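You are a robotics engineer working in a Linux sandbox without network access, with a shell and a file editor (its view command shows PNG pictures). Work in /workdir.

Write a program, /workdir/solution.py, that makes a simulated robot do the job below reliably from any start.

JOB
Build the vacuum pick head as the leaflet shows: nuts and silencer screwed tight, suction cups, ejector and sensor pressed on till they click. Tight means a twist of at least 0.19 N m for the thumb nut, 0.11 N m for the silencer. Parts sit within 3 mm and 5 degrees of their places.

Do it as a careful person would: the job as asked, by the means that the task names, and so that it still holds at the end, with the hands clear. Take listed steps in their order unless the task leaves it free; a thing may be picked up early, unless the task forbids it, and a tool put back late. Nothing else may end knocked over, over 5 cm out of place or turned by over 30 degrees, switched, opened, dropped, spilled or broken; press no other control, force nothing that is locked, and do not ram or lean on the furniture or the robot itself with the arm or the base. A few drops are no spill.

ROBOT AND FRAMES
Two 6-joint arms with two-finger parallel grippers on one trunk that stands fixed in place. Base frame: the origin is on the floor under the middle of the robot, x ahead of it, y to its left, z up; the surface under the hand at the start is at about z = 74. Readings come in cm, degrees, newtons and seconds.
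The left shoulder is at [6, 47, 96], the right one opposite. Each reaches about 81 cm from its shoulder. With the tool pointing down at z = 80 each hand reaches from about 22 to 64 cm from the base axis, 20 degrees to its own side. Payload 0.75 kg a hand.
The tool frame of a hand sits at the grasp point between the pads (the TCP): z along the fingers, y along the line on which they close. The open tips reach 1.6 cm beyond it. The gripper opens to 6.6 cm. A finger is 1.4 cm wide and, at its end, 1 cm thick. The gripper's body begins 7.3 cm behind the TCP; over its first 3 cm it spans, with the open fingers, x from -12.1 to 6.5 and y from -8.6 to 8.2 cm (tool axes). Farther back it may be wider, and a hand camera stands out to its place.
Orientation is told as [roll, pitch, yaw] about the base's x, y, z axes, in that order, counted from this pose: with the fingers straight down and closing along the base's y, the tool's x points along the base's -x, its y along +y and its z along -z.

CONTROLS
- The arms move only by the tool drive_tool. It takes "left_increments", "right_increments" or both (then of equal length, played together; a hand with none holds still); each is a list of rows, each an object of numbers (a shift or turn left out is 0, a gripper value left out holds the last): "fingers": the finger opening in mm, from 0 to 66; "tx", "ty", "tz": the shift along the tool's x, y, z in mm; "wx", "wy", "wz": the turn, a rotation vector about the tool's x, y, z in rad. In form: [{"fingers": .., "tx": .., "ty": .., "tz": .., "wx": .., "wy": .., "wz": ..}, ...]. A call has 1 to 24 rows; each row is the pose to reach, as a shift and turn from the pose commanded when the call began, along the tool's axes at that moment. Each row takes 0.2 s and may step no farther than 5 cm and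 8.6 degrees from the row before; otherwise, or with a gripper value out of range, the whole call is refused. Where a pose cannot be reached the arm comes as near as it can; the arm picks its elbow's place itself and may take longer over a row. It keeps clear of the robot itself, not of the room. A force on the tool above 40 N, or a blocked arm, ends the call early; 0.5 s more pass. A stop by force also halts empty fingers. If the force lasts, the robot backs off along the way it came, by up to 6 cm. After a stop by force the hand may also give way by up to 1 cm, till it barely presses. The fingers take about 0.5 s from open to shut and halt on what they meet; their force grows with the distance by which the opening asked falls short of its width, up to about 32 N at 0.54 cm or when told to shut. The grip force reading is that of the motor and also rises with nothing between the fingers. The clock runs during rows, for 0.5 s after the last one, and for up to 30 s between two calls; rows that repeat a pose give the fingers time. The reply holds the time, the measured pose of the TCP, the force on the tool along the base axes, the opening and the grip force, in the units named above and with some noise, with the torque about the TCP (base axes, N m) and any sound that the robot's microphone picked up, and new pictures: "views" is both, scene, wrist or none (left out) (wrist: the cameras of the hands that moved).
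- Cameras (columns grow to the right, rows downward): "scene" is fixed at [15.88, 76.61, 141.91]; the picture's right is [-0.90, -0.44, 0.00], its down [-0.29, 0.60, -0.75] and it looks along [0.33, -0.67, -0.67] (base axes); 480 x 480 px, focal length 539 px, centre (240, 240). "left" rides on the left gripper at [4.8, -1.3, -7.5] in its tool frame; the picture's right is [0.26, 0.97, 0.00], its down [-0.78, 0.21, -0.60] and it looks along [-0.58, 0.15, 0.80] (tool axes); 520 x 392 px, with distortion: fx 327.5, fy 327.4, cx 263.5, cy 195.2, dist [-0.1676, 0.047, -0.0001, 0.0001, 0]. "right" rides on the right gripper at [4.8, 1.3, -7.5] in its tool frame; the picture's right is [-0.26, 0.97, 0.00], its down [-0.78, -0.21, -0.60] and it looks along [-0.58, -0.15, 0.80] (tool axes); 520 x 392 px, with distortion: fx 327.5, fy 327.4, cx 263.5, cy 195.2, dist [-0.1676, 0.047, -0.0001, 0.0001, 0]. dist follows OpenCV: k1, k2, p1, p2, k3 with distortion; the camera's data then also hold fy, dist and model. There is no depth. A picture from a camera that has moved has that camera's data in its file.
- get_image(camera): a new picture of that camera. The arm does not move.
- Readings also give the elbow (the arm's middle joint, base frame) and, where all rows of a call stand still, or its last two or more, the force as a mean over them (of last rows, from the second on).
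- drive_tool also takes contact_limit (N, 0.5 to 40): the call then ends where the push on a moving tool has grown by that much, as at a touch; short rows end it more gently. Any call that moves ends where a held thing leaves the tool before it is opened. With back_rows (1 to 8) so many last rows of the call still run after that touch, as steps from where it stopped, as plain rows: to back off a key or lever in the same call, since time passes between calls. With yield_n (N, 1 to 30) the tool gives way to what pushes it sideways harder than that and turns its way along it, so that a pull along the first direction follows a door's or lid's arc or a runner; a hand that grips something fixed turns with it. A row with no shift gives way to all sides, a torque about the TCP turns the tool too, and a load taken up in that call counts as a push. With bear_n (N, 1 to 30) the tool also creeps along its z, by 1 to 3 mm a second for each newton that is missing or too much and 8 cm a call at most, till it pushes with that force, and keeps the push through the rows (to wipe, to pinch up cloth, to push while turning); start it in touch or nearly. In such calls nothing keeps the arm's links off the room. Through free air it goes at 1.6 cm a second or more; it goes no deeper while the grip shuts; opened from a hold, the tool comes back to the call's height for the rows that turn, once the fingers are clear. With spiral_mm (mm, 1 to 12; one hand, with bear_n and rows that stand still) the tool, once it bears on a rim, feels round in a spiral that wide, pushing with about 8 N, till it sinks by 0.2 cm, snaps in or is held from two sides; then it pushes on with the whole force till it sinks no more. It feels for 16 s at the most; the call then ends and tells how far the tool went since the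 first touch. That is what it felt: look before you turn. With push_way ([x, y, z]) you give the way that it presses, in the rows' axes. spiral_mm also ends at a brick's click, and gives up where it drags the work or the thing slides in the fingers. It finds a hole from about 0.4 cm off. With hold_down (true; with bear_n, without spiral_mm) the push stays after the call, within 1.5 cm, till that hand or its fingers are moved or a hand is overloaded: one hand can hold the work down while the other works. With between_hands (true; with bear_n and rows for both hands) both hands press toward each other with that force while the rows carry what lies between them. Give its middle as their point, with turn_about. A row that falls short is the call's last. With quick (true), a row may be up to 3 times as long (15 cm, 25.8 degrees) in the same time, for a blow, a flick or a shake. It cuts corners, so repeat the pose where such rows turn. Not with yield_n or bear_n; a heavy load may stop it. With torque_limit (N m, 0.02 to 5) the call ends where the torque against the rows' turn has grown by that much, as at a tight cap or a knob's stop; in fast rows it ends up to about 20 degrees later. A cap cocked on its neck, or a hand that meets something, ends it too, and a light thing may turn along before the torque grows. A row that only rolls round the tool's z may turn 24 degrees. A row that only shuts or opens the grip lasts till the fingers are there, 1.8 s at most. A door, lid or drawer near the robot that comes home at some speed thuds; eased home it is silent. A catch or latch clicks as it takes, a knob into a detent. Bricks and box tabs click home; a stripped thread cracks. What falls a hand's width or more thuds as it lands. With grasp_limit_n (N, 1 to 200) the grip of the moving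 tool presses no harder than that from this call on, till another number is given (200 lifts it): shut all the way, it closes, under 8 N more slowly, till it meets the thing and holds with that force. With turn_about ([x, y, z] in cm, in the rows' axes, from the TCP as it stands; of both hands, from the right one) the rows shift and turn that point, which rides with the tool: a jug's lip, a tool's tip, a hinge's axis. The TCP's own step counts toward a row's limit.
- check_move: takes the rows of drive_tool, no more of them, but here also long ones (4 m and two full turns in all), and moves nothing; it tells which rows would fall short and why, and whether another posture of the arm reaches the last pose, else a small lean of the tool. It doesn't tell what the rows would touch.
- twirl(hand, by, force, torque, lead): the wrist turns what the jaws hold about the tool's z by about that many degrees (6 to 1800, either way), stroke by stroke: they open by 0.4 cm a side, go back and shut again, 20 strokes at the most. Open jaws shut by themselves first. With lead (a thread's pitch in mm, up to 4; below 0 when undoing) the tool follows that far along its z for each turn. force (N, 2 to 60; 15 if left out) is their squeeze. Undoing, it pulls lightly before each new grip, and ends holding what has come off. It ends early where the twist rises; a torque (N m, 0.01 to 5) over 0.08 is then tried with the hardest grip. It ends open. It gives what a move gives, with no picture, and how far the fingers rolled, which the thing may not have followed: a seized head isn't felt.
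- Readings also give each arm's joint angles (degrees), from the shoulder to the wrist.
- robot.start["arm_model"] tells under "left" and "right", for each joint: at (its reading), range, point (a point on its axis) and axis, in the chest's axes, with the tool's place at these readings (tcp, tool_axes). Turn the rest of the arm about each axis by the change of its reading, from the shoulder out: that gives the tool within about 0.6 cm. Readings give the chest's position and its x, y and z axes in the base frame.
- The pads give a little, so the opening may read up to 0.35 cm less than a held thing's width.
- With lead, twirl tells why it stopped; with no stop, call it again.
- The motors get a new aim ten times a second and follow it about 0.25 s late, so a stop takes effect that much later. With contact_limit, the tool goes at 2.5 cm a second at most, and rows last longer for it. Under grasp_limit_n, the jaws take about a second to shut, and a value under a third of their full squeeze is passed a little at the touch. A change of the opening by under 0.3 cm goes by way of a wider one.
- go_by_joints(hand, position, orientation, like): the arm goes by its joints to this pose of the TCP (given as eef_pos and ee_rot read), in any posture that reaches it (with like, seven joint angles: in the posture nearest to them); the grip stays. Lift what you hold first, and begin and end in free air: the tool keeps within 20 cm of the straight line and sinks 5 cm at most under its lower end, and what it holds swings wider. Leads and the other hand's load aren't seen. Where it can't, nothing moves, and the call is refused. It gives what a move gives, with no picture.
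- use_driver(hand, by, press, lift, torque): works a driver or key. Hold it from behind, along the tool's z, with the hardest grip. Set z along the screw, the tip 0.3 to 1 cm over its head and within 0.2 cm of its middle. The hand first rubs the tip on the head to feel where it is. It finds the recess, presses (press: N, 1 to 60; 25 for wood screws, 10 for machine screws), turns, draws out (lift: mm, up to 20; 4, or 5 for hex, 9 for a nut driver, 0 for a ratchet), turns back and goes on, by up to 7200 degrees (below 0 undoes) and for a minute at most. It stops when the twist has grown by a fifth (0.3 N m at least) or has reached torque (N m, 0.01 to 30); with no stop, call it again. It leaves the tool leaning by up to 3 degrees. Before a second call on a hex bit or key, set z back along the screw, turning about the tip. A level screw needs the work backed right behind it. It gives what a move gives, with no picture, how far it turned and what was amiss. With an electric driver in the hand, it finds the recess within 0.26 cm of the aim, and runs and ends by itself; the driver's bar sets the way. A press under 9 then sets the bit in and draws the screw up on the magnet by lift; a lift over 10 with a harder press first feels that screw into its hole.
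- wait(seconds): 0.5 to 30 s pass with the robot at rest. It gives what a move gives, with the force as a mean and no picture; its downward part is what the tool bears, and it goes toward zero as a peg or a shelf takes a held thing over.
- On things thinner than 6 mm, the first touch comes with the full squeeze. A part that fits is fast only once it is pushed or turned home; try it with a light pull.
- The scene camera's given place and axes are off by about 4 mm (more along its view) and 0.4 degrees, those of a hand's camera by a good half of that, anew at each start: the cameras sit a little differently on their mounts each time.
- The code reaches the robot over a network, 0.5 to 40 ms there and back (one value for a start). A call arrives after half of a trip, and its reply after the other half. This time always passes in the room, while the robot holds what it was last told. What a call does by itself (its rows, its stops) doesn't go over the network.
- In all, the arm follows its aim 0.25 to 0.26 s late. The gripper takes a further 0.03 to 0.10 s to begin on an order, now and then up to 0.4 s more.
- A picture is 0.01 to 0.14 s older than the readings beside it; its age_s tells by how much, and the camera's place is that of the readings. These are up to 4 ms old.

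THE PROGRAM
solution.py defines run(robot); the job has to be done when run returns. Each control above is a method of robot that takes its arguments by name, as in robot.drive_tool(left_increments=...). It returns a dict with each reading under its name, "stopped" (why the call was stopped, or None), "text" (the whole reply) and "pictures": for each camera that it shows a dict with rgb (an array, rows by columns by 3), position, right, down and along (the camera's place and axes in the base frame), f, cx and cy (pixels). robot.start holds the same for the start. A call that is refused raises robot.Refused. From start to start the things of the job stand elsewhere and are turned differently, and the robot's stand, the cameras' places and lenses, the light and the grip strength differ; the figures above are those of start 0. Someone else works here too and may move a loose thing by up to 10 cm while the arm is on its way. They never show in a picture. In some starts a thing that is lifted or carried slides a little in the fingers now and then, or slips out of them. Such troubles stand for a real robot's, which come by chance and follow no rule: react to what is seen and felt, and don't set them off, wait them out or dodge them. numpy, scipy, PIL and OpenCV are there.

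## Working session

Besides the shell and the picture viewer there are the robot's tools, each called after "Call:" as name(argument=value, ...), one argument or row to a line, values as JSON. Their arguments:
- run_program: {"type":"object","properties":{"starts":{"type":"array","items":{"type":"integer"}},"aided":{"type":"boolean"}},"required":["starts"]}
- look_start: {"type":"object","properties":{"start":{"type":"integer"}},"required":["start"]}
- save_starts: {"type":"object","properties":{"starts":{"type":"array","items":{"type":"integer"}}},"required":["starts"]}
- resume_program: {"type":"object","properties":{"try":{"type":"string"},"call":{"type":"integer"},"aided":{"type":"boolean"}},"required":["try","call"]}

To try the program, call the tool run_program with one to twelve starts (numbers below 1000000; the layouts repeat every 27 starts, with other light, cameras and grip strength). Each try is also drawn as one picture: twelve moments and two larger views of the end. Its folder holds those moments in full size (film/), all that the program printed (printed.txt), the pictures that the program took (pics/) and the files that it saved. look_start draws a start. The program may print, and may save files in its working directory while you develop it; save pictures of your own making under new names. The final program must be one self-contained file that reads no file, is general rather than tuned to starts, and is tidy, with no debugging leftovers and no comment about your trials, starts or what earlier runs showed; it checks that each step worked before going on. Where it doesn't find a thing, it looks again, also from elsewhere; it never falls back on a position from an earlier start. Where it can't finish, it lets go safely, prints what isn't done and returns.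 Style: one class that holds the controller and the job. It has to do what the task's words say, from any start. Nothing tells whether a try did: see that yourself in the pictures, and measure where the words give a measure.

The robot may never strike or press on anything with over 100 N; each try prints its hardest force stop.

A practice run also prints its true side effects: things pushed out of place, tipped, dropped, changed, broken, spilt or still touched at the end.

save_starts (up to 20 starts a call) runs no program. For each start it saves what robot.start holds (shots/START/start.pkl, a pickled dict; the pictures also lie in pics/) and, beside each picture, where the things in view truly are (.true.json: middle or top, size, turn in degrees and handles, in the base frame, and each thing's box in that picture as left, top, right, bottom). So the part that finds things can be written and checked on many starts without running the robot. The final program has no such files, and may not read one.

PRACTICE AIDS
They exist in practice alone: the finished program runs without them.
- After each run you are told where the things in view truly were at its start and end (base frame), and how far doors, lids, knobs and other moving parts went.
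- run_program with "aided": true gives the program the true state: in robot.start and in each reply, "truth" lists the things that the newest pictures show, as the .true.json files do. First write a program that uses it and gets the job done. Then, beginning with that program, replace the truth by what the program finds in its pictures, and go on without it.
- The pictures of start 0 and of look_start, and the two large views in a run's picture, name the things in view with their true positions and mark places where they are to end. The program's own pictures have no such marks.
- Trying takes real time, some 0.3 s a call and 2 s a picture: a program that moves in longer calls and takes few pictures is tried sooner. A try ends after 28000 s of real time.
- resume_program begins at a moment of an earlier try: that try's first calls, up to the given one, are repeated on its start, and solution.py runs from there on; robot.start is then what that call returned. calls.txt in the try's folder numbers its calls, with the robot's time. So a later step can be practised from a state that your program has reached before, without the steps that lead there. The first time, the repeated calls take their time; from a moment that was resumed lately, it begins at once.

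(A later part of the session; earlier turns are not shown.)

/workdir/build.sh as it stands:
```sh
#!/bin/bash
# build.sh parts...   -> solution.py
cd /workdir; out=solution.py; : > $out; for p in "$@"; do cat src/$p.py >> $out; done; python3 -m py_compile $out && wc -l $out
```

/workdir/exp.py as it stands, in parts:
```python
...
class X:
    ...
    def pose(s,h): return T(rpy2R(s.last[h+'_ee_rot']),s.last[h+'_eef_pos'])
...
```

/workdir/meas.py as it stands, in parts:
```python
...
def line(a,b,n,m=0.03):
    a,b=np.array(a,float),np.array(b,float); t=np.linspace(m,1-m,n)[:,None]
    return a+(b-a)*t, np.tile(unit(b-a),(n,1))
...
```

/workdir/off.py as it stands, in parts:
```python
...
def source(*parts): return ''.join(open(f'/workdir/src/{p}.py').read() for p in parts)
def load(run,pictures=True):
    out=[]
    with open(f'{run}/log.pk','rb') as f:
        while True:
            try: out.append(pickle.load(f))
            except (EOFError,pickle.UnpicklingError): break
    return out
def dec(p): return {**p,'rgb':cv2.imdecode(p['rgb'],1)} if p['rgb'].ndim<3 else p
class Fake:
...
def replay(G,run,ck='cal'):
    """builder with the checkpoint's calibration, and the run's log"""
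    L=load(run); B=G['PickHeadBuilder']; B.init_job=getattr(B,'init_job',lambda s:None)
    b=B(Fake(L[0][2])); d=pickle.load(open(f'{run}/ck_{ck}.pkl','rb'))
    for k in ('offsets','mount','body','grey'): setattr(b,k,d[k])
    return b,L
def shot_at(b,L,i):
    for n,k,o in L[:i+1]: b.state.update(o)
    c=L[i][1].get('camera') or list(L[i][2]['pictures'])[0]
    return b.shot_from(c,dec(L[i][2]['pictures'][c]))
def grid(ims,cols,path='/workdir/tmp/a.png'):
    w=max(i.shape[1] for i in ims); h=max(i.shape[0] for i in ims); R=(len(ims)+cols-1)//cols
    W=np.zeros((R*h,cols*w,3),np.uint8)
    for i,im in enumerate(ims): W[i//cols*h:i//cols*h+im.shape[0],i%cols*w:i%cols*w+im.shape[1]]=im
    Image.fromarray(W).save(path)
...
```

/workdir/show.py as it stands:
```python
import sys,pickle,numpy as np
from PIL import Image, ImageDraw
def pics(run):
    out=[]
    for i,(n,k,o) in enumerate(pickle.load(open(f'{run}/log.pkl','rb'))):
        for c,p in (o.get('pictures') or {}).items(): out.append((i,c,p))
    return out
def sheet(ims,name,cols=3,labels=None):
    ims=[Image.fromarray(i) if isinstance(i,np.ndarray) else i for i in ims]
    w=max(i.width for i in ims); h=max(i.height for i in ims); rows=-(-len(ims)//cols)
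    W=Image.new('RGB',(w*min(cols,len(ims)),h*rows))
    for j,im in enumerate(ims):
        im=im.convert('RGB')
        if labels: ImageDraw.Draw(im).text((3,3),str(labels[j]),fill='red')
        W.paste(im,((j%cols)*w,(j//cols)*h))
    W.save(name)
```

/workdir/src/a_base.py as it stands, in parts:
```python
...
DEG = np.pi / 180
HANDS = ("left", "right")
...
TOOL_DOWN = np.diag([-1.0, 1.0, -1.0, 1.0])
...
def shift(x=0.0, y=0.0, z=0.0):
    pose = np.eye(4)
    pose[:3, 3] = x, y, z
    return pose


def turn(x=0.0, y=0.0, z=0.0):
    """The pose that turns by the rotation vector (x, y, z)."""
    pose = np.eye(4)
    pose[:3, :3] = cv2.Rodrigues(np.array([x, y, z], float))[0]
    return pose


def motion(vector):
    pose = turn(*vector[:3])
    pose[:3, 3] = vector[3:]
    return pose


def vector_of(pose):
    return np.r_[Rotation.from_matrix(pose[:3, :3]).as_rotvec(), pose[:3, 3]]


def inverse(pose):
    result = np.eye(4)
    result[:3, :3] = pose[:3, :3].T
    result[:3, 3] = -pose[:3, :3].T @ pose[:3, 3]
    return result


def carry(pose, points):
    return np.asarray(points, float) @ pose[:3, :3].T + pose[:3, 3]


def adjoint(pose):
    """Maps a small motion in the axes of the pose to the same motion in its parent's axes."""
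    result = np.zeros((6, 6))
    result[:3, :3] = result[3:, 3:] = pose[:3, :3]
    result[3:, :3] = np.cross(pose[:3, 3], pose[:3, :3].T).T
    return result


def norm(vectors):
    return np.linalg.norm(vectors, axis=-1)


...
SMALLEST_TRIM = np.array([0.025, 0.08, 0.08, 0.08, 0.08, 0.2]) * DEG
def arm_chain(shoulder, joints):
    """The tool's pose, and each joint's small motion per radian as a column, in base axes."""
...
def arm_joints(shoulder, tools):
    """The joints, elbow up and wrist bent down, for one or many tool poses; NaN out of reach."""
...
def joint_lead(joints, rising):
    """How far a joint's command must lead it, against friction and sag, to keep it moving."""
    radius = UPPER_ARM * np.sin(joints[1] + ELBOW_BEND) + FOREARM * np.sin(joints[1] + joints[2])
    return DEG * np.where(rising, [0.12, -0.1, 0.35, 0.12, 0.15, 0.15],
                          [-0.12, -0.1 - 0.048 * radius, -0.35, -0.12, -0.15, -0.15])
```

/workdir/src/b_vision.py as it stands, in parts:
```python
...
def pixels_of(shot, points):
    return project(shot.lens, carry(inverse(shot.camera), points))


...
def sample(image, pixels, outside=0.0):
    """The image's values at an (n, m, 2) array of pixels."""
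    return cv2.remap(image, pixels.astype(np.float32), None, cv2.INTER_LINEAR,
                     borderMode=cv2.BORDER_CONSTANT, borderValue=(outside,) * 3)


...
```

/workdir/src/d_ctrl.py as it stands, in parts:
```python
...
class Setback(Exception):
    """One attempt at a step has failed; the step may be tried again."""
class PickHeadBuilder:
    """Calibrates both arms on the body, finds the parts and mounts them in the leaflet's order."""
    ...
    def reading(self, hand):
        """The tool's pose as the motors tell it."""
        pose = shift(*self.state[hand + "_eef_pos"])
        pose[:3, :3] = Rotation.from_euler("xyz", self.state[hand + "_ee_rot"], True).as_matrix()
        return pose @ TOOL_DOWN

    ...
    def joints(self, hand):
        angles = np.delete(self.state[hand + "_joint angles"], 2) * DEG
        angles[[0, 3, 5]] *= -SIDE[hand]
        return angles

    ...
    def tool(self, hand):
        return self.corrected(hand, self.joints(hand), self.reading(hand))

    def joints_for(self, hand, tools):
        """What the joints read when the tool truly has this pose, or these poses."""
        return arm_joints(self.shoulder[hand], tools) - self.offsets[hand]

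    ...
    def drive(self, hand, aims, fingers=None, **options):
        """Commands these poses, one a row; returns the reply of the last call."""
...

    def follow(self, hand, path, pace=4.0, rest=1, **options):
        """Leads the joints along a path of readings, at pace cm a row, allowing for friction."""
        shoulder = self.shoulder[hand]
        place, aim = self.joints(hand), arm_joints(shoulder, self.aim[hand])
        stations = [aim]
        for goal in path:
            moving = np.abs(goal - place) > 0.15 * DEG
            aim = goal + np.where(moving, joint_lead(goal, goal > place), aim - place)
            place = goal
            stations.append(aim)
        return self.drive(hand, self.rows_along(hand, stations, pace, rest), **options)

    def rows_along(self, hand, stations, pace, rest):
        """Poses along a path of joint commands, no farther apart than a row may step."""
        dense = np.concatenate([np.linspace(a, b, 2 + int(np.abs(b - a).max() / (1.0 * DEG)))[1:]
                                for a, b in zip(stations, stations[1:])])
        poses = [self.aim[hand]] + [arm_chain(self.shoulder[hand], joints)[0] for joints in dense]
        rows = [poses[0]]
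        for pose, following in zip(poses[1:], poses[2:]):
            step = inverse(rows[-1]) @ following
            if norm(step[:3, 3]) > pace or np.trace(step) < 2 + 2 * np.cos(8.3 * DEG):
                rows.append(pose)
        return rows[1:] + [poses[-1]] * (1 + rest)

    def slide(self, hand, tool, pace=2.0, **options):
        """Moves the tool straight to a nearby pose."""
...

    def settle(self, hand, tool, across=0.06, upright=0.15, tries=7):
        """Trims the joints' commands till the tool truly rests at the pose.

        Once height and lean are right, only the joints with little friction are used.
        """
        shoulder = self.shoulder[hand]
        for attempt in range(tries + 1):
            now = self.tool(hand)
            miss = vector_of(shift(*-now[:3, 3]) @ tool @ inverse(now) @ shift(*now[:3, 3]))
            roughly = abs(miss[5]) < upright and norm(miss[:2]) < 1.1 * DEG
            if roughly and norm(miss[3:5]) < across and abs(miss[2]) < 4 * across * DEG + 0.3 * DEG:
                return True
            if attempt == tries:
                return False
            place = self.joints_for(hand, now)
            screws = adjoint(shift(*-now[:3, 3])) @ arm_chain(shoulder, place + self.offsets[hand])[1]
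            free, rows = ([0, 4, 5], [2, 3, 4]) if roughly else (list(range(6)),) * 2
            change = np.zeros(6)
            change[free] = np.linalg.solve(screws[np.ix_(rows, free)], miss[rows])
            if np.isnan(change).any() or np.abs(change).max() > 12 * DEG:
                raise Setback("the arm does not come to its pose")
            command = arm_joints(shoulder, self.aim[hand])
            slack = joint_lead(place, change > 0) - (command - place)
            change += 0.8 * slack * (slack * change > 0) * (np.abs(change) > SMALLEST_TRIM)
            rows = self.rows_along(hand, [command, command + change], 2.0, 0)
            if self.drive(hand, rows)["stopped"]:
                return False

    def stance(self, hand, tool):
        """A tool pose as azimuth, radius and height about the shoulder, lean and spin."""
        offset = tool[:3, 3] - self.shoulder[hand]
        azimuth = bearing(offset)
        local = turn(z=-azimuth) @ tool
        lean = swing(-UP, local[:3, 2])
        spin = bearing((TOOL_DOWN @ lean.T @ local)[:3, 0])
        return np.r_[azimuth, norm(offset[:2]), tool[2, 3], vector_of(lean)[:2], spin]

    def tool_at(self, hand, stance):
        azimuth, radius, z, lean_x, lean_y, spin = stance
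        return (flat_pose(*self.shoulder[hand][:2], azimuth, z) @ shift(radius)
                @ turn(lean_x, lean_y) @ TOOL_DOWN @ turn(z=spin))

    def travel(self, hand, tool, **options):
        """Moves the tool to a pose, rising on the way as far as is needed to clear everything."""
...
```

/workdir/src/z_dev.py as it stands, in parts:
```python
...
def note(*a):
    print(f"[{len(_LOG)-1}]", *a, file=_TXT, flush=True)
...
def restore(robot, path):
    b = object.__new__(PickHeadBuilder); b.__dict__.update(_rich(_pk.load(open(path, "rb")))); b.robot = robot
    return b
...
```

Call:
resume_program(
  try="runs/009_start0",
  call=58,
  aided=true,
)

```text
start 0: the program ran to its end; ended at 146 s after 37 calls; force stops 0; side effects: none; picture: runs/011_start0/film.png
truly, at the start (base frame, cm): pick head body middle [42.7, 2.8, 76.4], turned 79.0 degrees; brass stem middle [36.3, 45.8, 76.6], turned 57.0 degrees; brass stem middle [26.5, 30.7, 76.6], turned -69.0 degrees; brass stem middle [56.9, 16.7, 76.6], turned -136.0 degrees; brass stem middle [29.0, -0.1, 76.6], turned -88.0 degrees; retaining strip middle [52.6, -34.7, 75.6], turned -99.0 degrees; thumb nut middle [49.7, -18.2, 74.7], turned -1.0 degrees; thumb nut middle [29.1, -34.9, 74.7], turned 150.0 degrees; silencer middle [70.4, -22.2, 76.2], turned -45.0 degrees; ejector cartridge middle [55.1, -5.9, 75.6], turned -42.0 degrees; vacuum sensor middle [30.4, -14.1, 75.6], turned 101.0 degrees; suction cup middle [61.2, 12.4, 74.9], turned 105.0 degrees; suction cup middle [26.7, 22.1, 74.9], turned 22.0 degrees; suction cup middle [30.6, 12.4, 74.9], turned 92.0 degrees; suction cup middle [36.3, 32.4, 74.9], turned 152.0 degrees; fitting stand middle [40.5, -27.0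, 75.0], turned -90.0 degrees
truly, at the end (base frame, cm): pick head body middle [42.7, 2.8, 76.4], turned 79.0 degrees; brass stem middle [47.9, 8.7, 79.2], turned 17.0 degrees; brass stem middle [26.5, 30.7, 76.6], turned -69.0 degrees; brass stem middle [56.9, 16.7, 76.6], turned -136.0 degrees; brass stem middle [29.0, -0.1, 76.6], turned -88.0 degrees; retaining strip middle [52.6, -34.7, 75.6], turned -99.0 degrees; thumb nut middle [49.7, -18.2, 74.7], turned -1.0 degrees; thumb nut middle [29.1, -34.9, 74.7], turned 150.0 degrees; silencer middle [70.4, -22.2, 76.2], turned -45.0 degrees; ejector cartridge middle [55.1, -5.9, 75.6], turned -42.0 degrees; vacuum sensor middle [30.4, -14.1, 75.6], turned 101.0 degrees; suction cup middle [61.2, 12.4, 74.9], turned 105.0 degrees; suction cup middle [26.7, 22.1, 74.9], turned 22.0 degrees; suction cup middle [30.6, 12.4, 74.9], turned 92.0 degrees; suction cup middle [36.3, 32.4, 74.9], turned 152.0 degrees; fitting stand middle [40.5, -27.0, 75.0], turned -90.0 degrees
```

```bash
cd /workdir && cut -c1-420 runs/011_start0/notes.txt | tr -s ' '; cat > pics.py <<'E'
from off import *
L=load(sys.argv[1]); idx=[int(a) for a in sys.argv[2:]] or [i for i,(n,k,o) in enumerate(L) if o.get('pictures') and i]
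ims=[]
for i in idx:
    im=dec(list(L[i][2]['pictures'].values())[0])['rgb'].copy()
    if len(idx)>4: im=cv2.resize(im,None,fx=.62,fy=.62,interpolation=cv2.INTER_AREA)
    cv2.putText(im,str(i),(3,14),0,.5,(255,255,0)); ims.append(im)
grid(ims,4 if len(idx)>4 else 2)
E
python3 pics.py runs/011_start0
```

```text
[2] fit stem d [ 0. -0.27 -0.06] [ 0.09 0.01 -0.07] 68 0.92
[4] at [36.8 45.75 77.57] F [0.9, -0.9, 2.0] T [-0.02, 0.05, 0.02] gap 3.91 0.2
[5] fit stem d [-0.06 0.15 -0.81] [-0.02 0.03 0.04] 62 0.68
[6] shut [36.76 45.8 77.55] F [1.9, -0.4, 4.4] T [0.03, 0.05, 0.0] gap 1.05 31.9
[8] fit stem d [ 1.47 -2.01 0. ] [ 0.12 0.03 -0.21] 19 0.79
[8] held [-0.08 0.03 3.81] [ 0.03 -0.03 -1. ] gap 1.05
[10] body d [0.06 0.02 0.04] [-0.03 -0.05 -0.04] 229 0.97
[15] True
[15] over [47.44 9.69 80.75] F [-2.5, 1.5, -4.0] T [-0.12, -0.12, 0.01] gap 1.05 32.6
[15] entry z 80.3671922435606
[17] check every row is in reach
[18] bear 5 [48.06 9.07 80.42] F [3.8, -3.2, 1.9] T [0.09, 0.17, -0.01] gap 1.05 31.7
[18] []
[19] check every row is in reach
[20] [([47.6, 9.0, 79.5], 17.0, 2), ([26.5, 30.7, 76.6], -69.0, 0), ([56.9, 16.7, 76.6], -136.0, 0), ([29.0, -0.1, 76.6], -88.0, 0), ([45.5, 32.0, 74.9], -90.0, 0)]
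[21] bear 12 [48.34 8.81 80.12] F [2.7, -2.0, 15.4] T [0.18, 0.2, -0.02] gap 1.05 32.2
[21] []
[22] check every row is in reach
[23] [([47.9, 8.7, 79.2], 17.0, 2), ([26.5, 30.7, 76.6], -69.0, 0), ([56.9, 16.7, 76.6], -136.0, 0), ([29.0, -0.1, 76.6], -88.0, 0), ([45.5, 32.0, 74.9], -90.0, 0)]
[24] open [48.11 8.93 79.27] F [2.4, -1.5, 2.7] T [0.02, 0.11, 0.0] gap 2.97 0.1
[24] []
[25] up [47.44 9.49 82.33] F [-2.0, 0.8, -3.4] T [-0.16, -0.1, 0.02] gap 2.97 0.0
[26] [([47.9, 8.7, 79.2], 17.0, 0), ([26.5, 30.7, 76.6], -69.0, 0), ([56.9, 16.7, 76.6], -136.0, 0), ([29.0, -0.1, 76.6], -88.0, 0), ([45.5, 32.0, 74.9], -90.0, 0)] [([42.7, 2.8, 76.4], 79.0, 0)]
[37] real 54 s, cpu 2 s
```

View /workdir/tmp/a.png

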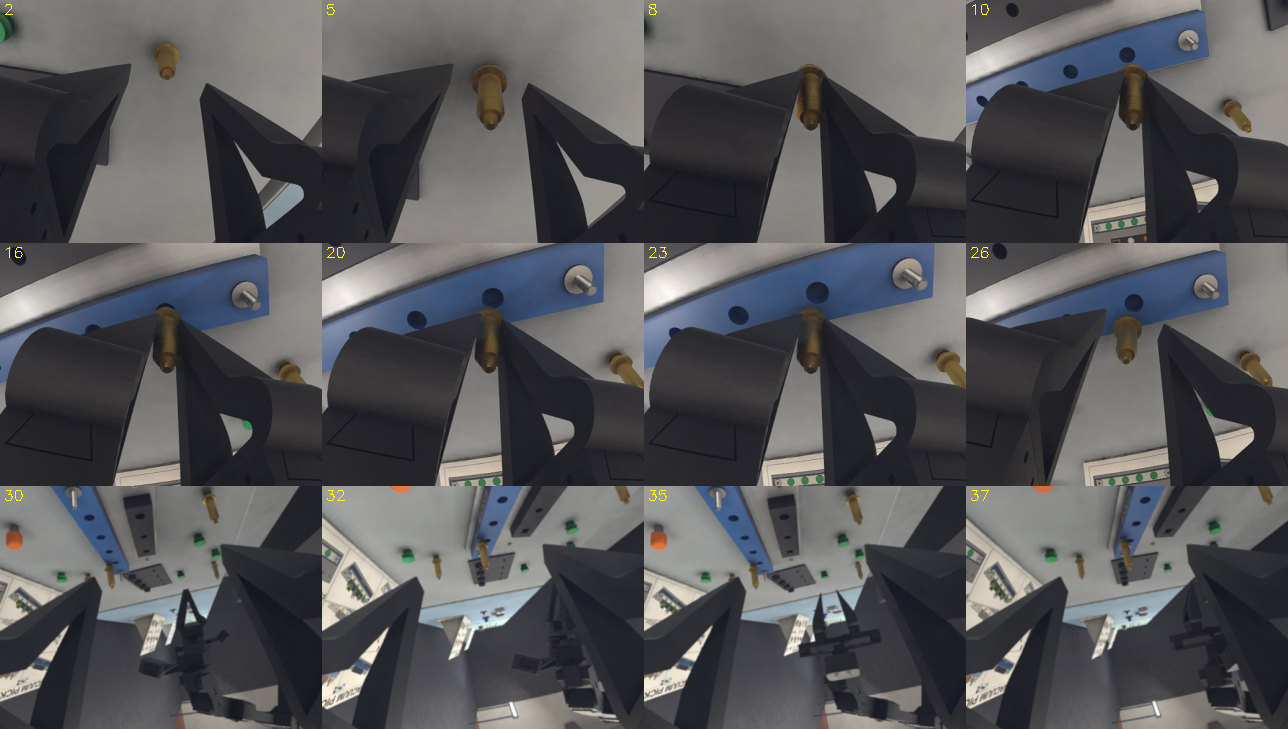

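```bash
cd /workdir && cat > t2.py <<'E'
from off import *
exec(source('a_base','b_vision','d_ctrl'))
PickHeadBuilder.init_job=lambda s:None
for run in sys.argv[1:]:
  L=load(run); b=PickHeadBuilder(Fake(L[0][2])); D={h:[] for h in HANDS}
  for h in HANDS: b.aim[h][:3,:3]=TOOL_DOWN[:3,:3]
  for i,(n,k,o) in enumerate(L[1:],1):
    if n!='drive_tool': continue
    h='left' if 'left_increments' in k else 'right'
    r=k[h+'_increments'][-1]
    b.aim[h]=b.aim[h]@motion(np.array([r['wx'],r['wy'],r['wz'],r['tx']/10,r['ty']/10,r['tz']/10]))
    b.state.update(o)
    c=arm_joints(b.shoulder[h],b.aim[h]); m=arm_joints(b.shoulder[h],b.reading(h)); T,S=arm_chain(b.shoulder[h],m)
    S=adjoint(shift(*-T[:3,3]))@S; tau=S[:3].T@o[h+'_ft_torque']+S[3:].T@o[h+'_contact_force']/100
    rad=30.59*np.sin(m[1]+11.31*DEG)+30*np.sin(m[1]+m[2])
    D[h].append(np.r_[(c-m)/DEG,tau,rad,np.sin(m[1]+m[2])])
  for h in HANDS:
    d=np.array(D[h]); 
    for j in range(6):
        A=np.c_[d[:,j],np.ones(len(d)),d[:,12]-45]; p=np.linalg.lstsq(A,d[:,6+j],rcond=None)[0]
        print(run[-2:],h,j,'Nm/deg',p,'res %.2f'%np.std(A@p-d[:,6+j]),'tau pct',np.percentile(d[:,6+j],[5,50,95]))
E
python3 t2.py runs/007_start0 runs/007_start2 | tr -s ' '; python3 - <<'E'
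from off import *
L=load('/workdir/runs/011_start0')
print(L[21][2]['text']); 
ims=[cv2.resize(np.clip(dec(L[i][2]['pictures']['right'])['rgb'][150:,150:430]*2.5,0,255).astype(np.uint8),None,fx=2.2,fy=2.2,interpolation=cv2.INTER_CUBIC) for i in (30,35)]
grid(ims,2)
E
```

```text
t0 left 0 Nm/deg [-0.43 0. -0. ] res 0.27 tau pct [-0.4 -0.02 0.36]
t0 left 1 Nm/deg [-0.22 -0.15 0.01] res 0.95 tau pct [-1.42 0.17 1.52]
t0 left 2 Nm/deg [-3.33 0.73 0.09] res 1.30 tau pct [-2.74 -0.57 3.55]
t0 left 3 Nm/deg [-0.14 0.01 0. ] res 0.12 tau pct [-0.19 -0.01 0.19]
t0 left 4 Nm/deg [1.16 0.3 0.05] res 1.26 tau pct [-1.77 -0.07 2.41]
t0 left 5 Nm/deg [-0.02 -0. 0. ] res 0.03 tau pct [-0.04 -0. 0.06]
t0 right 0 Nm/deg [-0.34 -0.03 -0. ] res 0.40 tau pct [-0.6 -0.02 0.46]
t0 right 1 Nm/deg [-0.31 -0.18 0.01] res 0.77 tau pct [-1.28 0.11 1.29]
t0 right 2 Nm/deg [-2.54 -0.09 0.06] res 1.30 tau pct [-2.41 -0.36 2.8 ]
t0 right 3 Nm/deg [-0.07 -0.01 -0. ] res 0.13 tau pct [-0.21 0. 0.2 ]
t0 right 4 Nm/deg [ 1.09 -0.13 0.03] res 1.12 tau pct [-1.83 -0.05 1.67]
t0 right 5 Nm/deg [-0.03 0. -0. ] res 0.03 tau pct [-0.05 -0.01 0.03]
t2 left 0 Nm/deg [-0.75 0.06 0. ] res 0.36 tau pct [-0.44 -0.01 0.42]
t2 left 1 Nm/deg [-0.32 -0.3 0.01] res 0.73 tau pct [-1.2 -0.07 1.21]
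t2 left 2 Nm/deg [-3.21 0.79 0.09] res 1.13 tau pct [-2.31 -0.33 2.88]
t2 left 3 Nm/deg [-0.07 0.01 0. ] res 0.13 tau pct [-0.21 0.01 0.22]
t2 left 4 Nm/deg [0.66 0.2 0.05] res 1.08 tau pct [-1.68 0.05 2.06]
t2 left 5 Nm/deg [-0.01 -0. 0. ] res 0.03 tau pct [-0.04 0. 0.05]
t2 right 0 Nm/deg [-0.55 -0.02 0.01] res 0.40 tau pct [-0.56 0.01 0.65]
t2 right 1 Nm/deg [-0.37 -0.45 0.01] res 0.82 tau pct [-1.4 -0.25 1.36]
t2 right 2 Nm/deg [-2. 0.54 0.07] res 1.44 tau pct [-2.45 -0.59 2.98]
t2 right 3 Nm/deg [-0.14 -0.01 -0. ] res 0.13 tau pct [-0.2 0.01 0.21]
t2 right 4 Nm/deg [0.23 0.14 0.05] res 1.10 tau pct [-1.69 -0.07 1.96]
t2 right 5 Nm/deg [0. 0. 0.] res 0.03 tau pct [-0.05 0. 0.05]
clock: 129.5
left_eef_pos: [48.02, 9.06, 80.12]
left_ee_rot: [-1.9, -1.2, -39.8]
left_contact_force: [2.7, -2.0, 15.4]
left_mean force: [1.84, -0.75, 12.72]
left_ft_torque: [0.18, 0.2, -0.02]
left_finger_gap: 1.05
left_finger_force: 32.2
left_joint angles: [41.4, 53.3, 0.0, 54.3, 2.0, 71.3, 1.0]
left_elbow: [26.57, 28.69, 109.08]
right_eef_pos: [29.29, -46.9, 99.87]
right_ee_rot: [2.0, 1.0, 2.0]
right_contact_force: [2.8, -0.5, -1.2]
right_mean force: [2.66, 0.0, -0.45]
right_ft_torque: [0.03, -0.01, 0.02]
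right_finger_gap: 6.6
right_finger_force: 0.1
right_joint angles: [-1.4, -21.9, 0.0, 123.9, 2.0, 79.2, -3.8]
right_elbow: [0.57, -47.0, 126.18]
left joints allow a turn about the tool's z of: [170.0, -170.0]
chest position: [-0.01, -0.01, 96.0]
chest axes: [[1.0, 0.0, 0.0003], [0.0, 1.0, 0.0], [-0.0003, 0.0, 1.0]]
```

View /workdir/tmp/a.png

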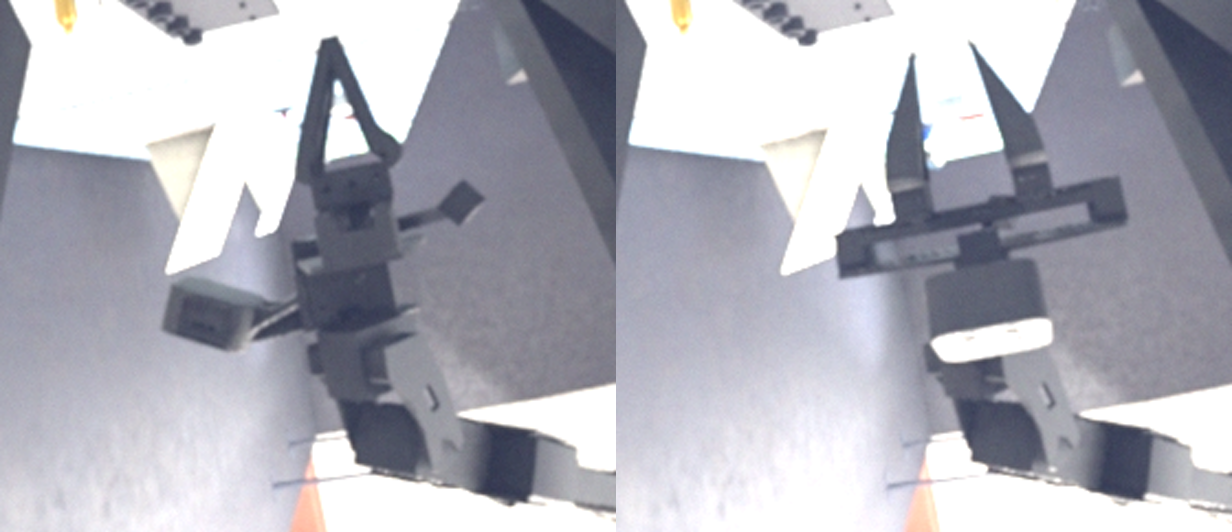

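```bash
cd /workdir && cat > t3.py <<'E'
from off import *
exec(source('a_base','b_vision','d_ctrl'))
b,_=replay(globals(),'runs/009_start0'); L=load('runs/011_start0'); ims=[]
for i,ax in ((30,0),(35,1)):
    s=shot_at(b,L,i); T=b.tool('left'); k=24
    u,z=np.meshgrid(np.arange(-14,10,1/k),np.arange(-24,3,1/k)); P=np.zeros(u.shape+(3,)); P[...,ax]=u; P[...,2]=z
    im=np.clip(sample(s.rgb,pixels_of(s,carry(T,P)))*300,0,255).astype(np.uint8)
    for a in range(-14,10,2): cv2.line(im,((a+14)*k,0),((a+14)*k,999),(255,0,0) if a==0 else (255,200,0),1); cv2.putText(im,str(a),((a+14)*k+2,12),0,.4,(255,0,0))
    for a in range(-24,3,2): cv2.line(im,(0,(a+24)*k),(999,(a+24)*k),(255,0,0) if a==0 else (255,200,0),1); cv2.putText(im,str(a),(2,(a+24)*k-2),0,.4,(255,0,0))
    ims.append(im); print(inverse(T)@s.camera[:,3])
grid(ims,2)
E
python3 t3.py
```

```text
[  1.32 -38.74  -6.75   1.  ]
[-38.92  -1.37  -6.69   1.  ]
```

View /workdir/tmp/a.png

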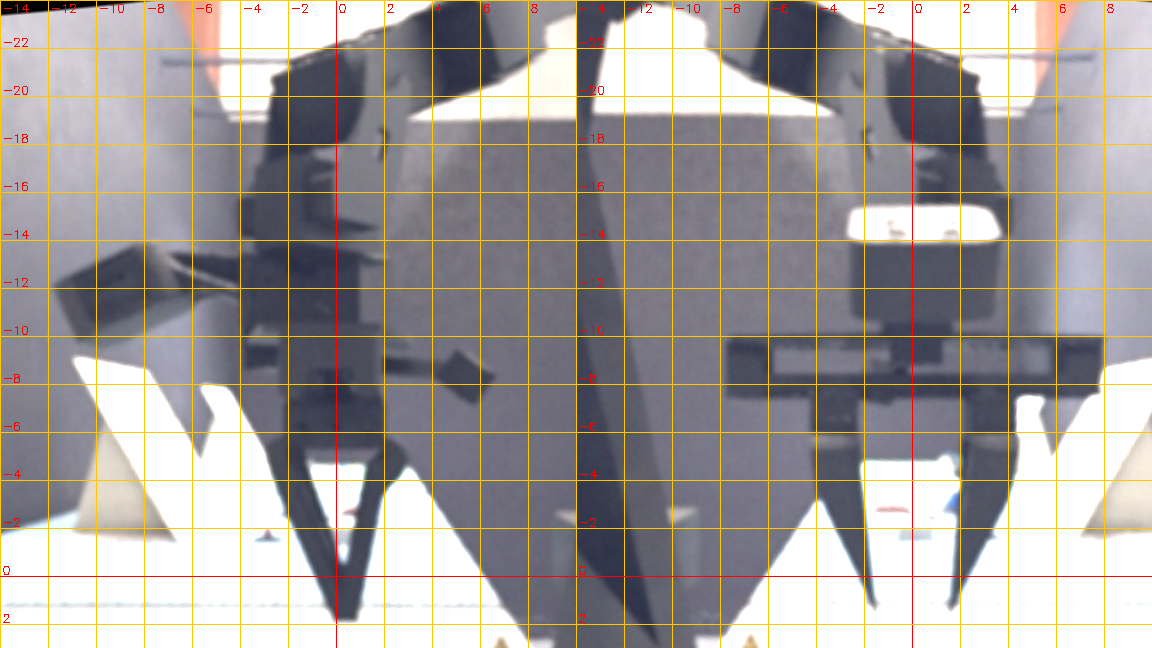

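```bash
cd /workdir
python3 - <<'E'
s=open('src/d_ctrl.py').read()
a=s.index("    def follow("); z=s.index("    def rows_along(")
s=s[:a]+'''    def follow(self, hand, path, pace=4.0, rest=1, push=None, **options):
        """Leads the joints along a path of readings, at pace cm a row, allowing for friction.

        With push, a force in base axes, the commands end as far beyond the path as gives that
        force. Without, the way is free, and what the joints miss corrects the known command.
        """
        shoulder = self.shoulder[hand]
        place, command = self.joints_for(hand, self.tool(hand)), arm_joints(shoulder, self.aim[hand])
        stations, moved = [command], np.zeros(6, bool)
        for goal in path:
            moving = np.abs(goal - place) > SMALLEST_TRIM
            command = np.where(moving, goal + joint_lead(goal, goal > place), command)
            place, moved = np.where(moving, goal, place), moved | moving
            stations.append(command)
        reply = self.drive(hand, self.rows_along(hand, stations, pace, rest), **options)
        if push is None and not reply["stopped"]:
            miss = self.joints_for(hand, self.tool(hand)) - place
            self.aim[hand] = arm_chain(shoulder, command + 0.8 * miss * moved)[0]
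        return reply

'''+s[z:]
a=s.index("    def settle("); z=s.index("    def stance(")
s=s[:a]+'''    def settle(self, hand, tool, across=0.06, upright=0.2, tries=6):
        """Trims the joints till the tool truly rests at the pose.

        Once height and lean are right, only the joints with little friction are used.
        """
        for attempt in range(tries + 1):
            now = self.tool(hand)
            miss = np.r_[vector_of(tool @ inverse(now))[:3], tool[:3, 3] - now[:3, 3]]
            roughly = abs(miss[5]) < upright and norm(miss[:2]) < 1.1 * DEG
            if roughly and norm(miss[3:5]) < across and abs(miss[2]) < (0.2 + 3 * across) * DEG:
                return True
            if attempt == tries:
                return False
            place = self.joints_for(hand, now)
            free, rows = ([0, 4, 5], [2, 3, 4]) if roughly else (list(range(6)),) * 2
            change = np.zeros(6)
            change[free] = np.linalg.solve(self.levers(hand)[np.ix_(rows, free)], miss[rows])
            if not np.abs(change).max() < 12 * DEG:
                raise Setback("the arm does not come to its pose")
            if self.follow(hand, [place + change], 2.0, 0)["stopped"]:
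                return False

    def levers(self, hand):
        """The tool's small motion about its own place for a radian of each joint, as columns."""
        tool, screws = arm_chain(self.shoulder[hand], self.joints(hand) + self.offsets[hand])
        return adjoint(shift(*-tool[:3, 3])) @ screws

'''+s[z:]
open('src/d_ctrl.py','w').write(s)
E
cat > src/x_stiff.py <<'E'
def run(robot):
    b = restore(robot, "/workdir/runs/009_start0/ck_cal.pkl"); h = "left"
    for r, az in ((55, -15), (38, 8)):
        t = b.tool_at(h, (az * DEG, r, 80, 0, 0, 0)); b.travel(h, t, fingers=0)
        for z in (77.5, 76.5, 75.9):
            t[2, 3] = z; b.slide(h, t); e = t[:3, 3] - b.tool(h)[:3, 3]; n = len(_LOG); note("slide", e, b.settle(h, t), len(_LOG) - n, t[:3, 3] - b.tool(h)[:3, 3])
        t[2, 3] = 75.5; b.slide(h, t, push=0)
        c0 = arm_joints(b.shoulder[h], b.aim[h]); q0 = b.joints_for(h, b.tool(h)); p0 = b.tool(h)[:3, 3]; R = turn(z=-az * DEG)[:3, :3]
        note("levers z", b.levers(h)[5], "radial", R[0] @ b.levers(h)[3:])
        def go(d):
            c = c0 + np.array(d) * DEG; o = b.drive(h, b.rows_along(h, [arm_joints(b.shoulder[h], b.aim[h]), c], 1, 3))
            note(np.array(d, float), "dq", (b.joints_for(h, b.tool(h)) - q0) / DEG, "dp", R @ (b.tool(h)[:3, 3] - p0), "F", R @ o[h + "_mean force"])
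        for d in ((0,0,0,0,0,0),(0,.5,.3,0,0,0),(0,1,.6,0,0,0),(0,1.5,.9,0,0,0),(0,2,1.2,0,0,0),(.5,2,1.2,0,0,0),(1,2,1.2,0,0,0),(0,2,1.2,0,0,0),(-1,2,1.2,0,0,0),(0,2,1.2,0,0,0),
                  (0,2,1.2,0,1,0),(0,2,1.2,0,2,0),(0,2,1.2,0,0,0),(0,2,1.2,0,-1,0),(0,2,1.2,0,0,0),(0,2.5,1.2,0,0,0),(0,2.5,1.8,0,0,0),(0,1,.6,0,0,0),(0,0,0,0,0,0)): go(d)
        t[2, 3] = 82; b.slide(h, t)
E
./build.sh a_base b_vision c_parts d_ctrl x_lib x_stiff z_dev
```

```text
1013 solution.py
```

Call:
resume_program(
  try="runs/009_start0",
  call=58,
  aided=true,
)

```text
start 0: the program ran to its end; ended at 190 s after 66 calls; force stops 0; side effects: none; picture: runs/012_start0/film.png
truly, at the start (base frame, cm): pick head body middle [42.7, 2.8, 76.4], turned 79.0 degrees; brass stem middle [36.3, 45.8, 76.6], turned 57.0 degrees; brass stem middle [26.5, 30.7, 76.6], turned -69.0 degrees; brass stem middle [56.9, 16.7, 76.6], turned -136.0 degrees; brass stem middle [29.0, -0.1, 76.6], turned -88.0 degrees; retaining strip middle [52.6, -34.7, 75.6], turned -99.0 degrees; thumb nut middle [49.7, -18.2, 74.7], turned -1.0 degrees; thumb nut middle [29.1, -34.9, 74.7], turned 150.0 degrees; silencer middle [70.4, -22.2, 76.2], turned -45.0 degrees; ejector cartridge middle [55.1, -5.9, 75.6], turned -42.0 degrees; vacuum sensor middle [30.4, -14.1, 75.6], turned 101.0 degrees; suction cup middle [61.2, 12.4, 74.9], turned 105.0 degrees; suction cup middle [26.7, 22.1, 74.9], turned 22.0 degrees; suction cup middle [30.6, 12.4, 74.9], turned 92.0 degrees; suction cup middle [36.3, 32.4, 74.9], turned 152.0 degrees; fitting stand middle [40.5, -27.0, 75.0], turned -90.0 degrees
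truly, at the end (base frame, cm): pick head body middle [42.7, 2.8, 76.4], turned 79.0 degrees; brass stem middle [36.3, 45.8, 76.6], turned 57.0 degrees; brass stem middle [26.5, 30.7, 76.6], turned -69.0 degrees; brass stem middle [56.9, 16.7, 76.6], turned -136.0 degrees; retaining strip middle [52.6, -34.7, 75.6], turned -99.0 degrees; thumb nut middle [49.7, -18.2, 74.7], turned -1.0 degrees; thumb nut middle [29.1, -34.9, 74.7], turned 150.0 degrees; silencer middle [70.4, -22.2, 76.2], turned -45.0 degrees; ejector cartridge middle [55.1, -5.9, 75.6], turned -42.0 degrees; suction cup middle [61.2, 12.4, 74.9], turned 105.0 degrees; suction cup middle [26.7, 22.1, 74.9], turned 22.0 degrees; suction cup middle [30.6, 12.4, 74.9], turned 92.0 degrees; suction cup middle [36.3, 32.4, 74.9], turned 152.0 degrees; stem stand middle [45.5, 32.0, 74.9], turned -90.0 degrees; fitting stand middle [40.5, -27.0, 75.0], turned -90.0 degrees; strip rest middle [52.6, -34.7, 74.6], turned -99.0 degrees
```

```bash
cd /workdir && cut -c1-220 $(ls -d runs/*_start0 | tail -1)/notes.txt | tr -s ' ' | sed 's/-0\. /0 /g; s/ 0\. / 0 /g'
```

```text
[8] slide [0.13 0.02 0.18] False 6 [ 0.14 -0.02 0 ]
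[15] slide [ 0.15 -0.03 0.1 ] False 6 [-0.11 -0.01 0.06]
[18] slide [ 0.16 -0.06 -0.11] True 2 [ 0.03 -0.01 0.09]
[19] levers z [ 0 -55.07 -27.11 0.02 -0.01 0 ] radial [ -0.02 -20.42 -32.84 0.01 -19.98 0 ]
[20] [0. 0 0. 0 0. 0.] dq [0 0.05 -0.1 0 0.05 -0.01] dp [ 0.02 0 0 ] F [-14.46 -0.41 4.17]
[21] [0. 0.5 0.3 0 0. 0 ] dq [ 0.09 0.09 -0.15 -0.22 0.06 -0.01] dp [ 0.04 0.02 -0.01] F [-3.67 -0.44 8.49]
[22] [0. 1. 0.6 0 0. 0 ] dq [ 0.09 0.09 -0.15 -0.22 0.06 -0.01] dp [ 0.04 0.02 -0.01] F [-8.22 -0.34 12.18]
[23] [0. 1.5 0.9 0 0. 0 ] dq [ 0.1 0.08 -0.14 -0.22 0.05 0 ] dp [ 0.03 0.03 -0.01] F [-4.16 -0.35 17.28]
[24] [0. 2. 1.2 0 0. 0 ] dq [ 0.1 0.08 -0.14 -0.22 0.05 0 ] dp [ 0.03 0.03 -0.01] F [-2.99 -0.53 18.88]
[25] [0.5 2. 1.2 0 0. 0 ] dq [ 0.11 0.1 -0.18 -0.23 0.07 0 ] dp [ 0.04 0.03 -0.01] F [-3.92 -2.24 19.11]
[26] [1. 2. 1.2 0 0. 0 ] dq [ 0.18 0.11 -0.18 -0.45 0.06 0.07] dp [ 0.04 0.03 -0.02] F [-4.48 -4.19 19.94]
[27] [0. 2. 1.2 0 0. 0 ] dq [ 0.19 0.1 -0.17 -0.45 0.05 0.08] dp [ 0.04 0.04 -0.02] F [ 1.45 -0.55 22.24]
[28] [-1. 2. 1.2 0 0. 0 ] dq [-0.01 0.09 -0.15 0.1 0.07 -0.25] dp [ 0.03 0.03 -0.01] F [-6.5 3.63 21.28]
[29] [0. 2. 1.2 0 0. 0 ] dq [ 0.03 0.12 -0.2 -0.01 0.08 -0.16] dp [ 0.04 0.03 -0.02] F [ 0.46 0.31 22.37]
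[30] [0. 2. 1.2 0 1. 0 ] dq [ 0.07 0.12 -0.27 -0.12 0.24 -0.08] dp [0.03 0.03 0.01] F [-1.12 -0.14 15.63]
[31] [0. 2. 1.2 0 2. 0 ] dq [ 0.07 0.16 -0.36 -0.13 0.6 -0.08] dp [-0.06 0.03 0.02] F [ 4.69 -0.53 14.72]
[32] [0. 2. 1.2 0 0. 0 ] dq [ 0.08 0.24 -0.46 -0.13 0.61 -0.07] dp [-0.04 0.03 -0.01] F [-4.83 0.15 21.02]
[33] [ 0 2. 1.2 0 -1. 0 ] dq [ 0.08 0.24 -0.39 -0.13 0.45 -0.07] dp [-0.02 0.04 -0.04] F [-6.54 0.32 27.39]
[34] [0. 2. 1.2 0 0. 0 ] dq [ 0.11 0.18 -0.33 -0.23 0.44 0.01] dp [-0.03 0.03 -0.02] F [-3.27 -0.03 25.04]
[35] [0. 2.5 1.2 0 0. 0 ] dq [ 0.12 0.11 -0.16 -0.23 0.25 0.02] dp [-0.03 0.04 -0.03] F [ 1.13 -0.06 27.08]
[36] [0. 2.5 1.8 0 0. 0 ] dq [ 0.08 0.1 -0.16 -0.12 0.25 -0.06] dp [-0.03 0.04 -0.02] F [ 2.02 -0.28 28.85]
[37] [0. 1. 0.6 0 0. 0 ] dq [ 0.11 0.08 -0.13 -0.23 0.23 0 ] dp [-0.04 0.03 -0.02] F [-2.15 -0.58 16.81]
[38] [0. 0 0. 0 0. 0.] dq [ 0.1 0.2 -0.39 -0.23 0.49 -0.01] dp [-0.02 0.02 0 ] F [-13.32 -0.58 6.98]
[43] slide [0.15 0.1 0 ] True 2 [-0.05 0.03 0.07]
[44] slide [ 0.04 0.02 -0.1 ] True 0 [ 0.04 0.02 -0.1 ]
[45] slide [ 0.01 -0.04 -0.01] True 0 [ 0.01 -0.04 -0.01]
[46] levers z [ 0 -38.01 -18.28 0.01 -0.01 0 ] radial [ -0.01 -20.39 -43.77 0.02 -19.98 0 ]
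[47] [0. 0 0. 0 0. 0.] dq [0 0.03 -0.03 0.01 0 0.09] dp [ 0.01 0 -0.01] F [-5. 0.43 5.66]
[48] [0. 0.5 0.3 0 0. 0 ] dq [ 0.01 0.04 -0.03 -0.01 -0.01 0.12] dp [ 0.01 0.01 -0.02] F [-6.1 1.06 12.51]
[49] [0. 1. 0.6 0 0. 0 ] dq [-0.09 0.09 -0.14 0.31 0.17 -0.24] dp [ 0.02 0.01 -0.01] F [-6.27 1. 17.35]
[50] [0. 1.5 0.9 0 0. 0 ] dq [-0.09 0.1 -0.14 0.32 0.15 -0.24] dp [ 0.02 0.01 -0.02] F [-2.85 1.66 21.89]
[51] [0. 2. 1.2 0 0. 0 ] dq [-0.01 0.08 -0.06 0.16 -0.01 -0.04] dp [ 0.02 0.03 -0.03] F [-0.2 0.96 30.17]
[52] [0.5 2. 1.2 0 0. 0 ] dq [ 0.04 0.07 -0.05 0 -0.02 0.14] dp [ 0.02 0.03 -0.03] F [-1.8 -2.1 28.52]
[53] [1. 2. 1.2 0 0. 0 ] dq [ 0.04 0.11 -0.14 0 0.13 0.14] dp [ 0.02 0.03 -0.03] F [-1.33 -4.88 28.64]
[54] [0. 2. 1.2 0 0. 0 ] dq [-0.01 0.08 -0.06 0.16 -0.01 -0.04] dp [ 0.02 0.03 -0.03] F [ 1.3 0.93 30.35]
[55] [-1. 2. 1.2 0 0. 0 ] dq [-0.19 0.07 -0.07 0.64 0.03 -0.58] dp [ 0.02 0.01 -0.02] F [ 0.43 6.48 30.1 ]
[56] [0. 2. 1.2 0 0. 0 ] dq [-0.19 0.06 -0.06 0.64 0.02 -0.59] dp [ 0.02 0.01 -0.02] F [ 1.92 1.72 29.51]
[57] [0. 2. 1.2 0 1. 0 ] dq [-0.09 0.06 -0.12 0.31 0.17 -0.23] dp [ 0.01 0.01 0 ] F [ 2.83 1.54 24.43]
[58] [0. 2. 1.2 0 2. 0 ] dq [-0.08 0.07 -0.18 0.31 0.31 -0.32] dp [0. 0.01 0.01] F [ 8.81 1.83 18.96]
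[59] [0. 2. 1.2 0 0. 0 ] dq [-0.06 0.13 -0.18 0.31 0.16 -0.41] dp [ 0.03 0.02 -0.03] F [ 1.46 2.01 28.89]
[60] [ 0 2. 1.2 0 -1. 0 ] dq [-0.07 0.12 -0.09 0.32 -0.02 -0.32] dp [ 0.03 0.02 -0.05] F [-2.82 1.22 35.95]
[61] [0. 2. 1.2 0 0. 0 ] dq [ 0.04 0.1 -0.08 0 -0.02 0.04] dp [ 0.03 0.03 -0.04] F [-1.98 1.17 35.53]
[62] [0. 2.5 1.2 0 0. 0 ] dq [ 0.04 0.06 -0.06 -0.01 0 0.05] dp [ 0.02 0.03 -0.02] F [-2.01 0.99 32.91]
[63] [0. 2.5 1.8 0 0. 0 ] dq [ 0.04 0.06 -0.05 -0.01 0 0.05] dp [ 0.02 0.03 -0.02] F [ 5.08 0.87 33.63]
[64] [0. 1. 0.6 0 0. 0 ] dq [-0.03 0.09 -0.11 0.15 0.13 -0.16] dp [ 0.01 0.01 -0.02] F [-4.05 0.97 19.81]
[65] [0. 0 0. 0 0. 0.] dq [-0.11 0.19 -0.39 0.29 0.61 -0.34] dp [ 0.02 -0.01 0 ] F [-9.23 0.92 6.63]
[66] real 87 s, cpu 0 s
```

```bash
cd /workdir
cat > t2.py <<'E'
from off import *
exec(source('a_base','b_vision','d_ctrl'))
b,_=replay(globals(),'runs/009_start0'); L=load(sys.argv[1]); h='left'
d=pickle.load(open('runs/009_start0/ck_cal.pkl','rb')); b.aim=d['aim']; prev=None
for i,(n,k,o) in enumerate(L[1:int(sys.argv[2])],1):
    r=k[h+'_increments'][-1]
    b.aim[h]=b.aim[h]@motion(np.array([r['wx'],r['wy'],r['wz'],r['tx']/10,r['ty']/10,r['tz']/10]))
    b.state.update(o); c=arm_joints(b.shoulder[h],b.aim[h])/DEG; m=arm_joints(b.shoulder[h],b.reading(h))/DEG; p=turn(z=15*DEG)[:3,:3]@b.reading(h)[:3,3]
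    if prev is not None: print(i,len(k[h+'_increments']),'dc',c-prev[0],'dm',m-prev[1],'lead',c-m,'dp',p-prev[2])
    prev=c,m,p
E
python3 t2.py runs/012_start0 20 | tr -s ' ' | sed 's/-0\. /0 /g; s/ 0\. / 0 /g'
```

```text
2 3 dc [ 0.01 2.15 0.69 0.24 -2.8 -0.54] dm [-0.07 2.23 0.83 0.29 -2.76 -0.65] lead [-0.05 -0.39 0.34 0.34 -0.07 -0.06] dp [-0.17 0.03 -2.54]
3 1 dc [ 0.23 0 0 0 -0.33 0.59] dm [ 0.06 0.19 -0.05 0 0.06 0.56] lead [ 0.12 -0.58 0.38 0.34 -0.46 -0.03] dp [-0.06 0.06 -0.16]
4 3 dc [-0.01 -2.76 -0.75 0 -0.02 0 ] dm [0 -0.17 -0.41 -0.08 -0.12 0.13] lead [ 0.11 -3.16 0.04 0.42 -0.36 -0.16] dp [ 0.33 -0.03 0.36]
5 1 dc [ 0.03 0 0 0 0.69 -0.4 ] dm [0 -0.13 0 0.1 0.23 -0.34] lead [ 0.14 -3.04 0.04 0.32 0.1 -0.22] dp [-0.04 0.03 0.12]
6 1 dc [ 0 0. 0 0 0.28 0 ] dm [ 0.04 -0.05 -0.08 0.01 0.04 0.04] lead [ 0.09 -2.99 0.12 0.31 0.35 -0.26] dp [0.05 0.04 0.09]
7 1 dc [-0.24 0 0.96 0 -0.57 0 ] dm [-0.15 -0.12 0.22 0.09 0.2 -0.19] lead [0 -2.87 0.86 0.22 -0.42 -0.08] dp [-0.16 -0.11 0.01]
8 2 dc [ 0.34 2.53 0.15 -0.24 -0.34 0 ] dm [ 0.05 -0.01 0.53 -0.01 -0.42 -0.24] lead [ 0.28 -0.32 0.48 -0.01 -0.33 0.17] dp [-0.15 0.04 -0.24]
9 2 dc [ 0.05 1.16 -0.92 -0.09 -1.07 0.3 ] dm [ 0.12 1.38 -0.46 -0.34 -0.53 0.26] lead [ 0.21 -0.55 0.02 0.25 -0.87 0.2 ] dp [-0.01 0.01 -1.1 ]
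10 1 dc [ 0 0. 0 0 -0.33 0.28] dm [ 0.01 -0.05 0.05 0.04 -0.89 0.11] lead [ 0.2 -0.5 -0.03 0.21 -0.3 0.38] dp [0.3 0.03 0.02]
11 1 dc [ 0 0. 0 0. 0.64 0 ] dm [0 0.05 -0.08 -0.01 0.23 0 ] lead [ 0.2 -0.55 0.06 0.22 0.11 0.38] dp [-0.05 0 -0.01]
12 1 dc [ 0 0. 0 0 0.25 0 ] dm [ 0 0.04 -0.04 0 0. 0 ] lead [ 0.19 -0.6 0.1 0.22 0.36 0.38] dp [ 0.01 0 -0.02]
13 1 dc [0 0 0 0 0.26 0 ] dm [ 0.01 -0.05 -0.02 -0.04 0.96 0.02] lead [ 0.18 -0.55 0.12 0.26 -0.35 0.35] dp [-0.31 0 0.06]
14 1 dc [ 0 0. 0 0 -0.75 0 ] dm [0 -0.02 -0.02 0.04 -0.86 -0.01] lead [ 0.18 -0.53 0.13 0.22 -0.23 0.36] dp [0.32 0.01 0.02]
15 1 dc [-0.23 0 0.01 0 0.57 0 ] dm [ 0.01 0.01 0.05 0 -0.05 0.3 ] lead [-0.05 -0.54 0.09 0.22 0.39 0.06] dp [-0.01 0.01 -0.03]
16 2 dc [-0.09 0.46 0.87 0.43 -0.94 -0.31] dm [-0.08 0 0.92 0.21 -0.71 -0.16] lead [-0.06 -0.08 0.04 0.44 0.17 -0.09] dp [-0.28 -0.01 -0.43]
17 1 dc [0 0 0. 0 -0.52 0 ] dm [ 0.01 0.26 -0.12 -0.01 0.06 0.02] lead [-0.07 -0.33 0.16 0.45 -0.41 -0.11] dp [-0.04 0.01 -0.19]
18 1 dc [-0.02 0 0 0 -0.5 0 ] dm [-0.07 0.03 -0.04 0.13 -0.48 -0.12] lead [-0.02 -0.36 0.2 0.32 -0.43 0.01] dp [ 0.18 -0.02 -0.01]
19 2 dc [ 0.27 0.78 -1.25 -0.25 0.49 0 ] dm [-0.02 0.45 -0.52 -0.01 0.28 0.08] lead [ 0.27 -0.03 -0.53 0.07 -0.21 -0.07] dp [ 0.05 -0.02 -0.18]
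```

```bash
cd /workdir && cat > src/x_dith.py <<'E'
def run(robot):
    b = restore(robot, "/workdir/runs/009_start0/ck_cal.pkl"); h = "left"; rnd = np.random.default_rng(1)
    t = b.tool_at(h, (-15 * DEG, 54, 86, 0, 0, 0)); b.travel(h, t, fingers=2); b.slide(h, shift(z=-3) @ t)
    c0 = arm_joints(b.shoulder[h], b.aim[h]); P = lambda c: arm_chain(b.shoulder[h], c)[0]
    for j, back, rows in ((4, 1.2, 1), (4, 1.2, 4), (4, -1.2, 1), (4, .8, 1), (2, 1.3, 1), (2, 1.3, 4)):
        e = np.eye(6)[j] * DEG; out = []; R = []
        for d in rnd.uniform(-.5, .5, 10):
            c = c0 + d * e; b.drive(h, [P(c + back * e)] * 2 + [P(c + back * e * (1 - (k + 1) / rows)) for k in range(rows)])
            q = arm_joints(b.shoulder[h], b.reading(h)); out.append((c - q)[j] / DEG)
            p = b.reading(h)[:3, 3]; R.append((d, norm((p - b.shoulder[h])[:2])))
        R = np.array(R); res = R[:, 1] - np.polyval(np.polyfit(*R.T, 1), R[:, 0])
        note(j, back, rows, np.array(out), "sd %.2f" % np.std(out), "radial res mm", res * 10)
E
./build.sh a_base b_vision c_parts d_ctrl x_lib x_dith z_dev
```

```text
1010 solution.py
```

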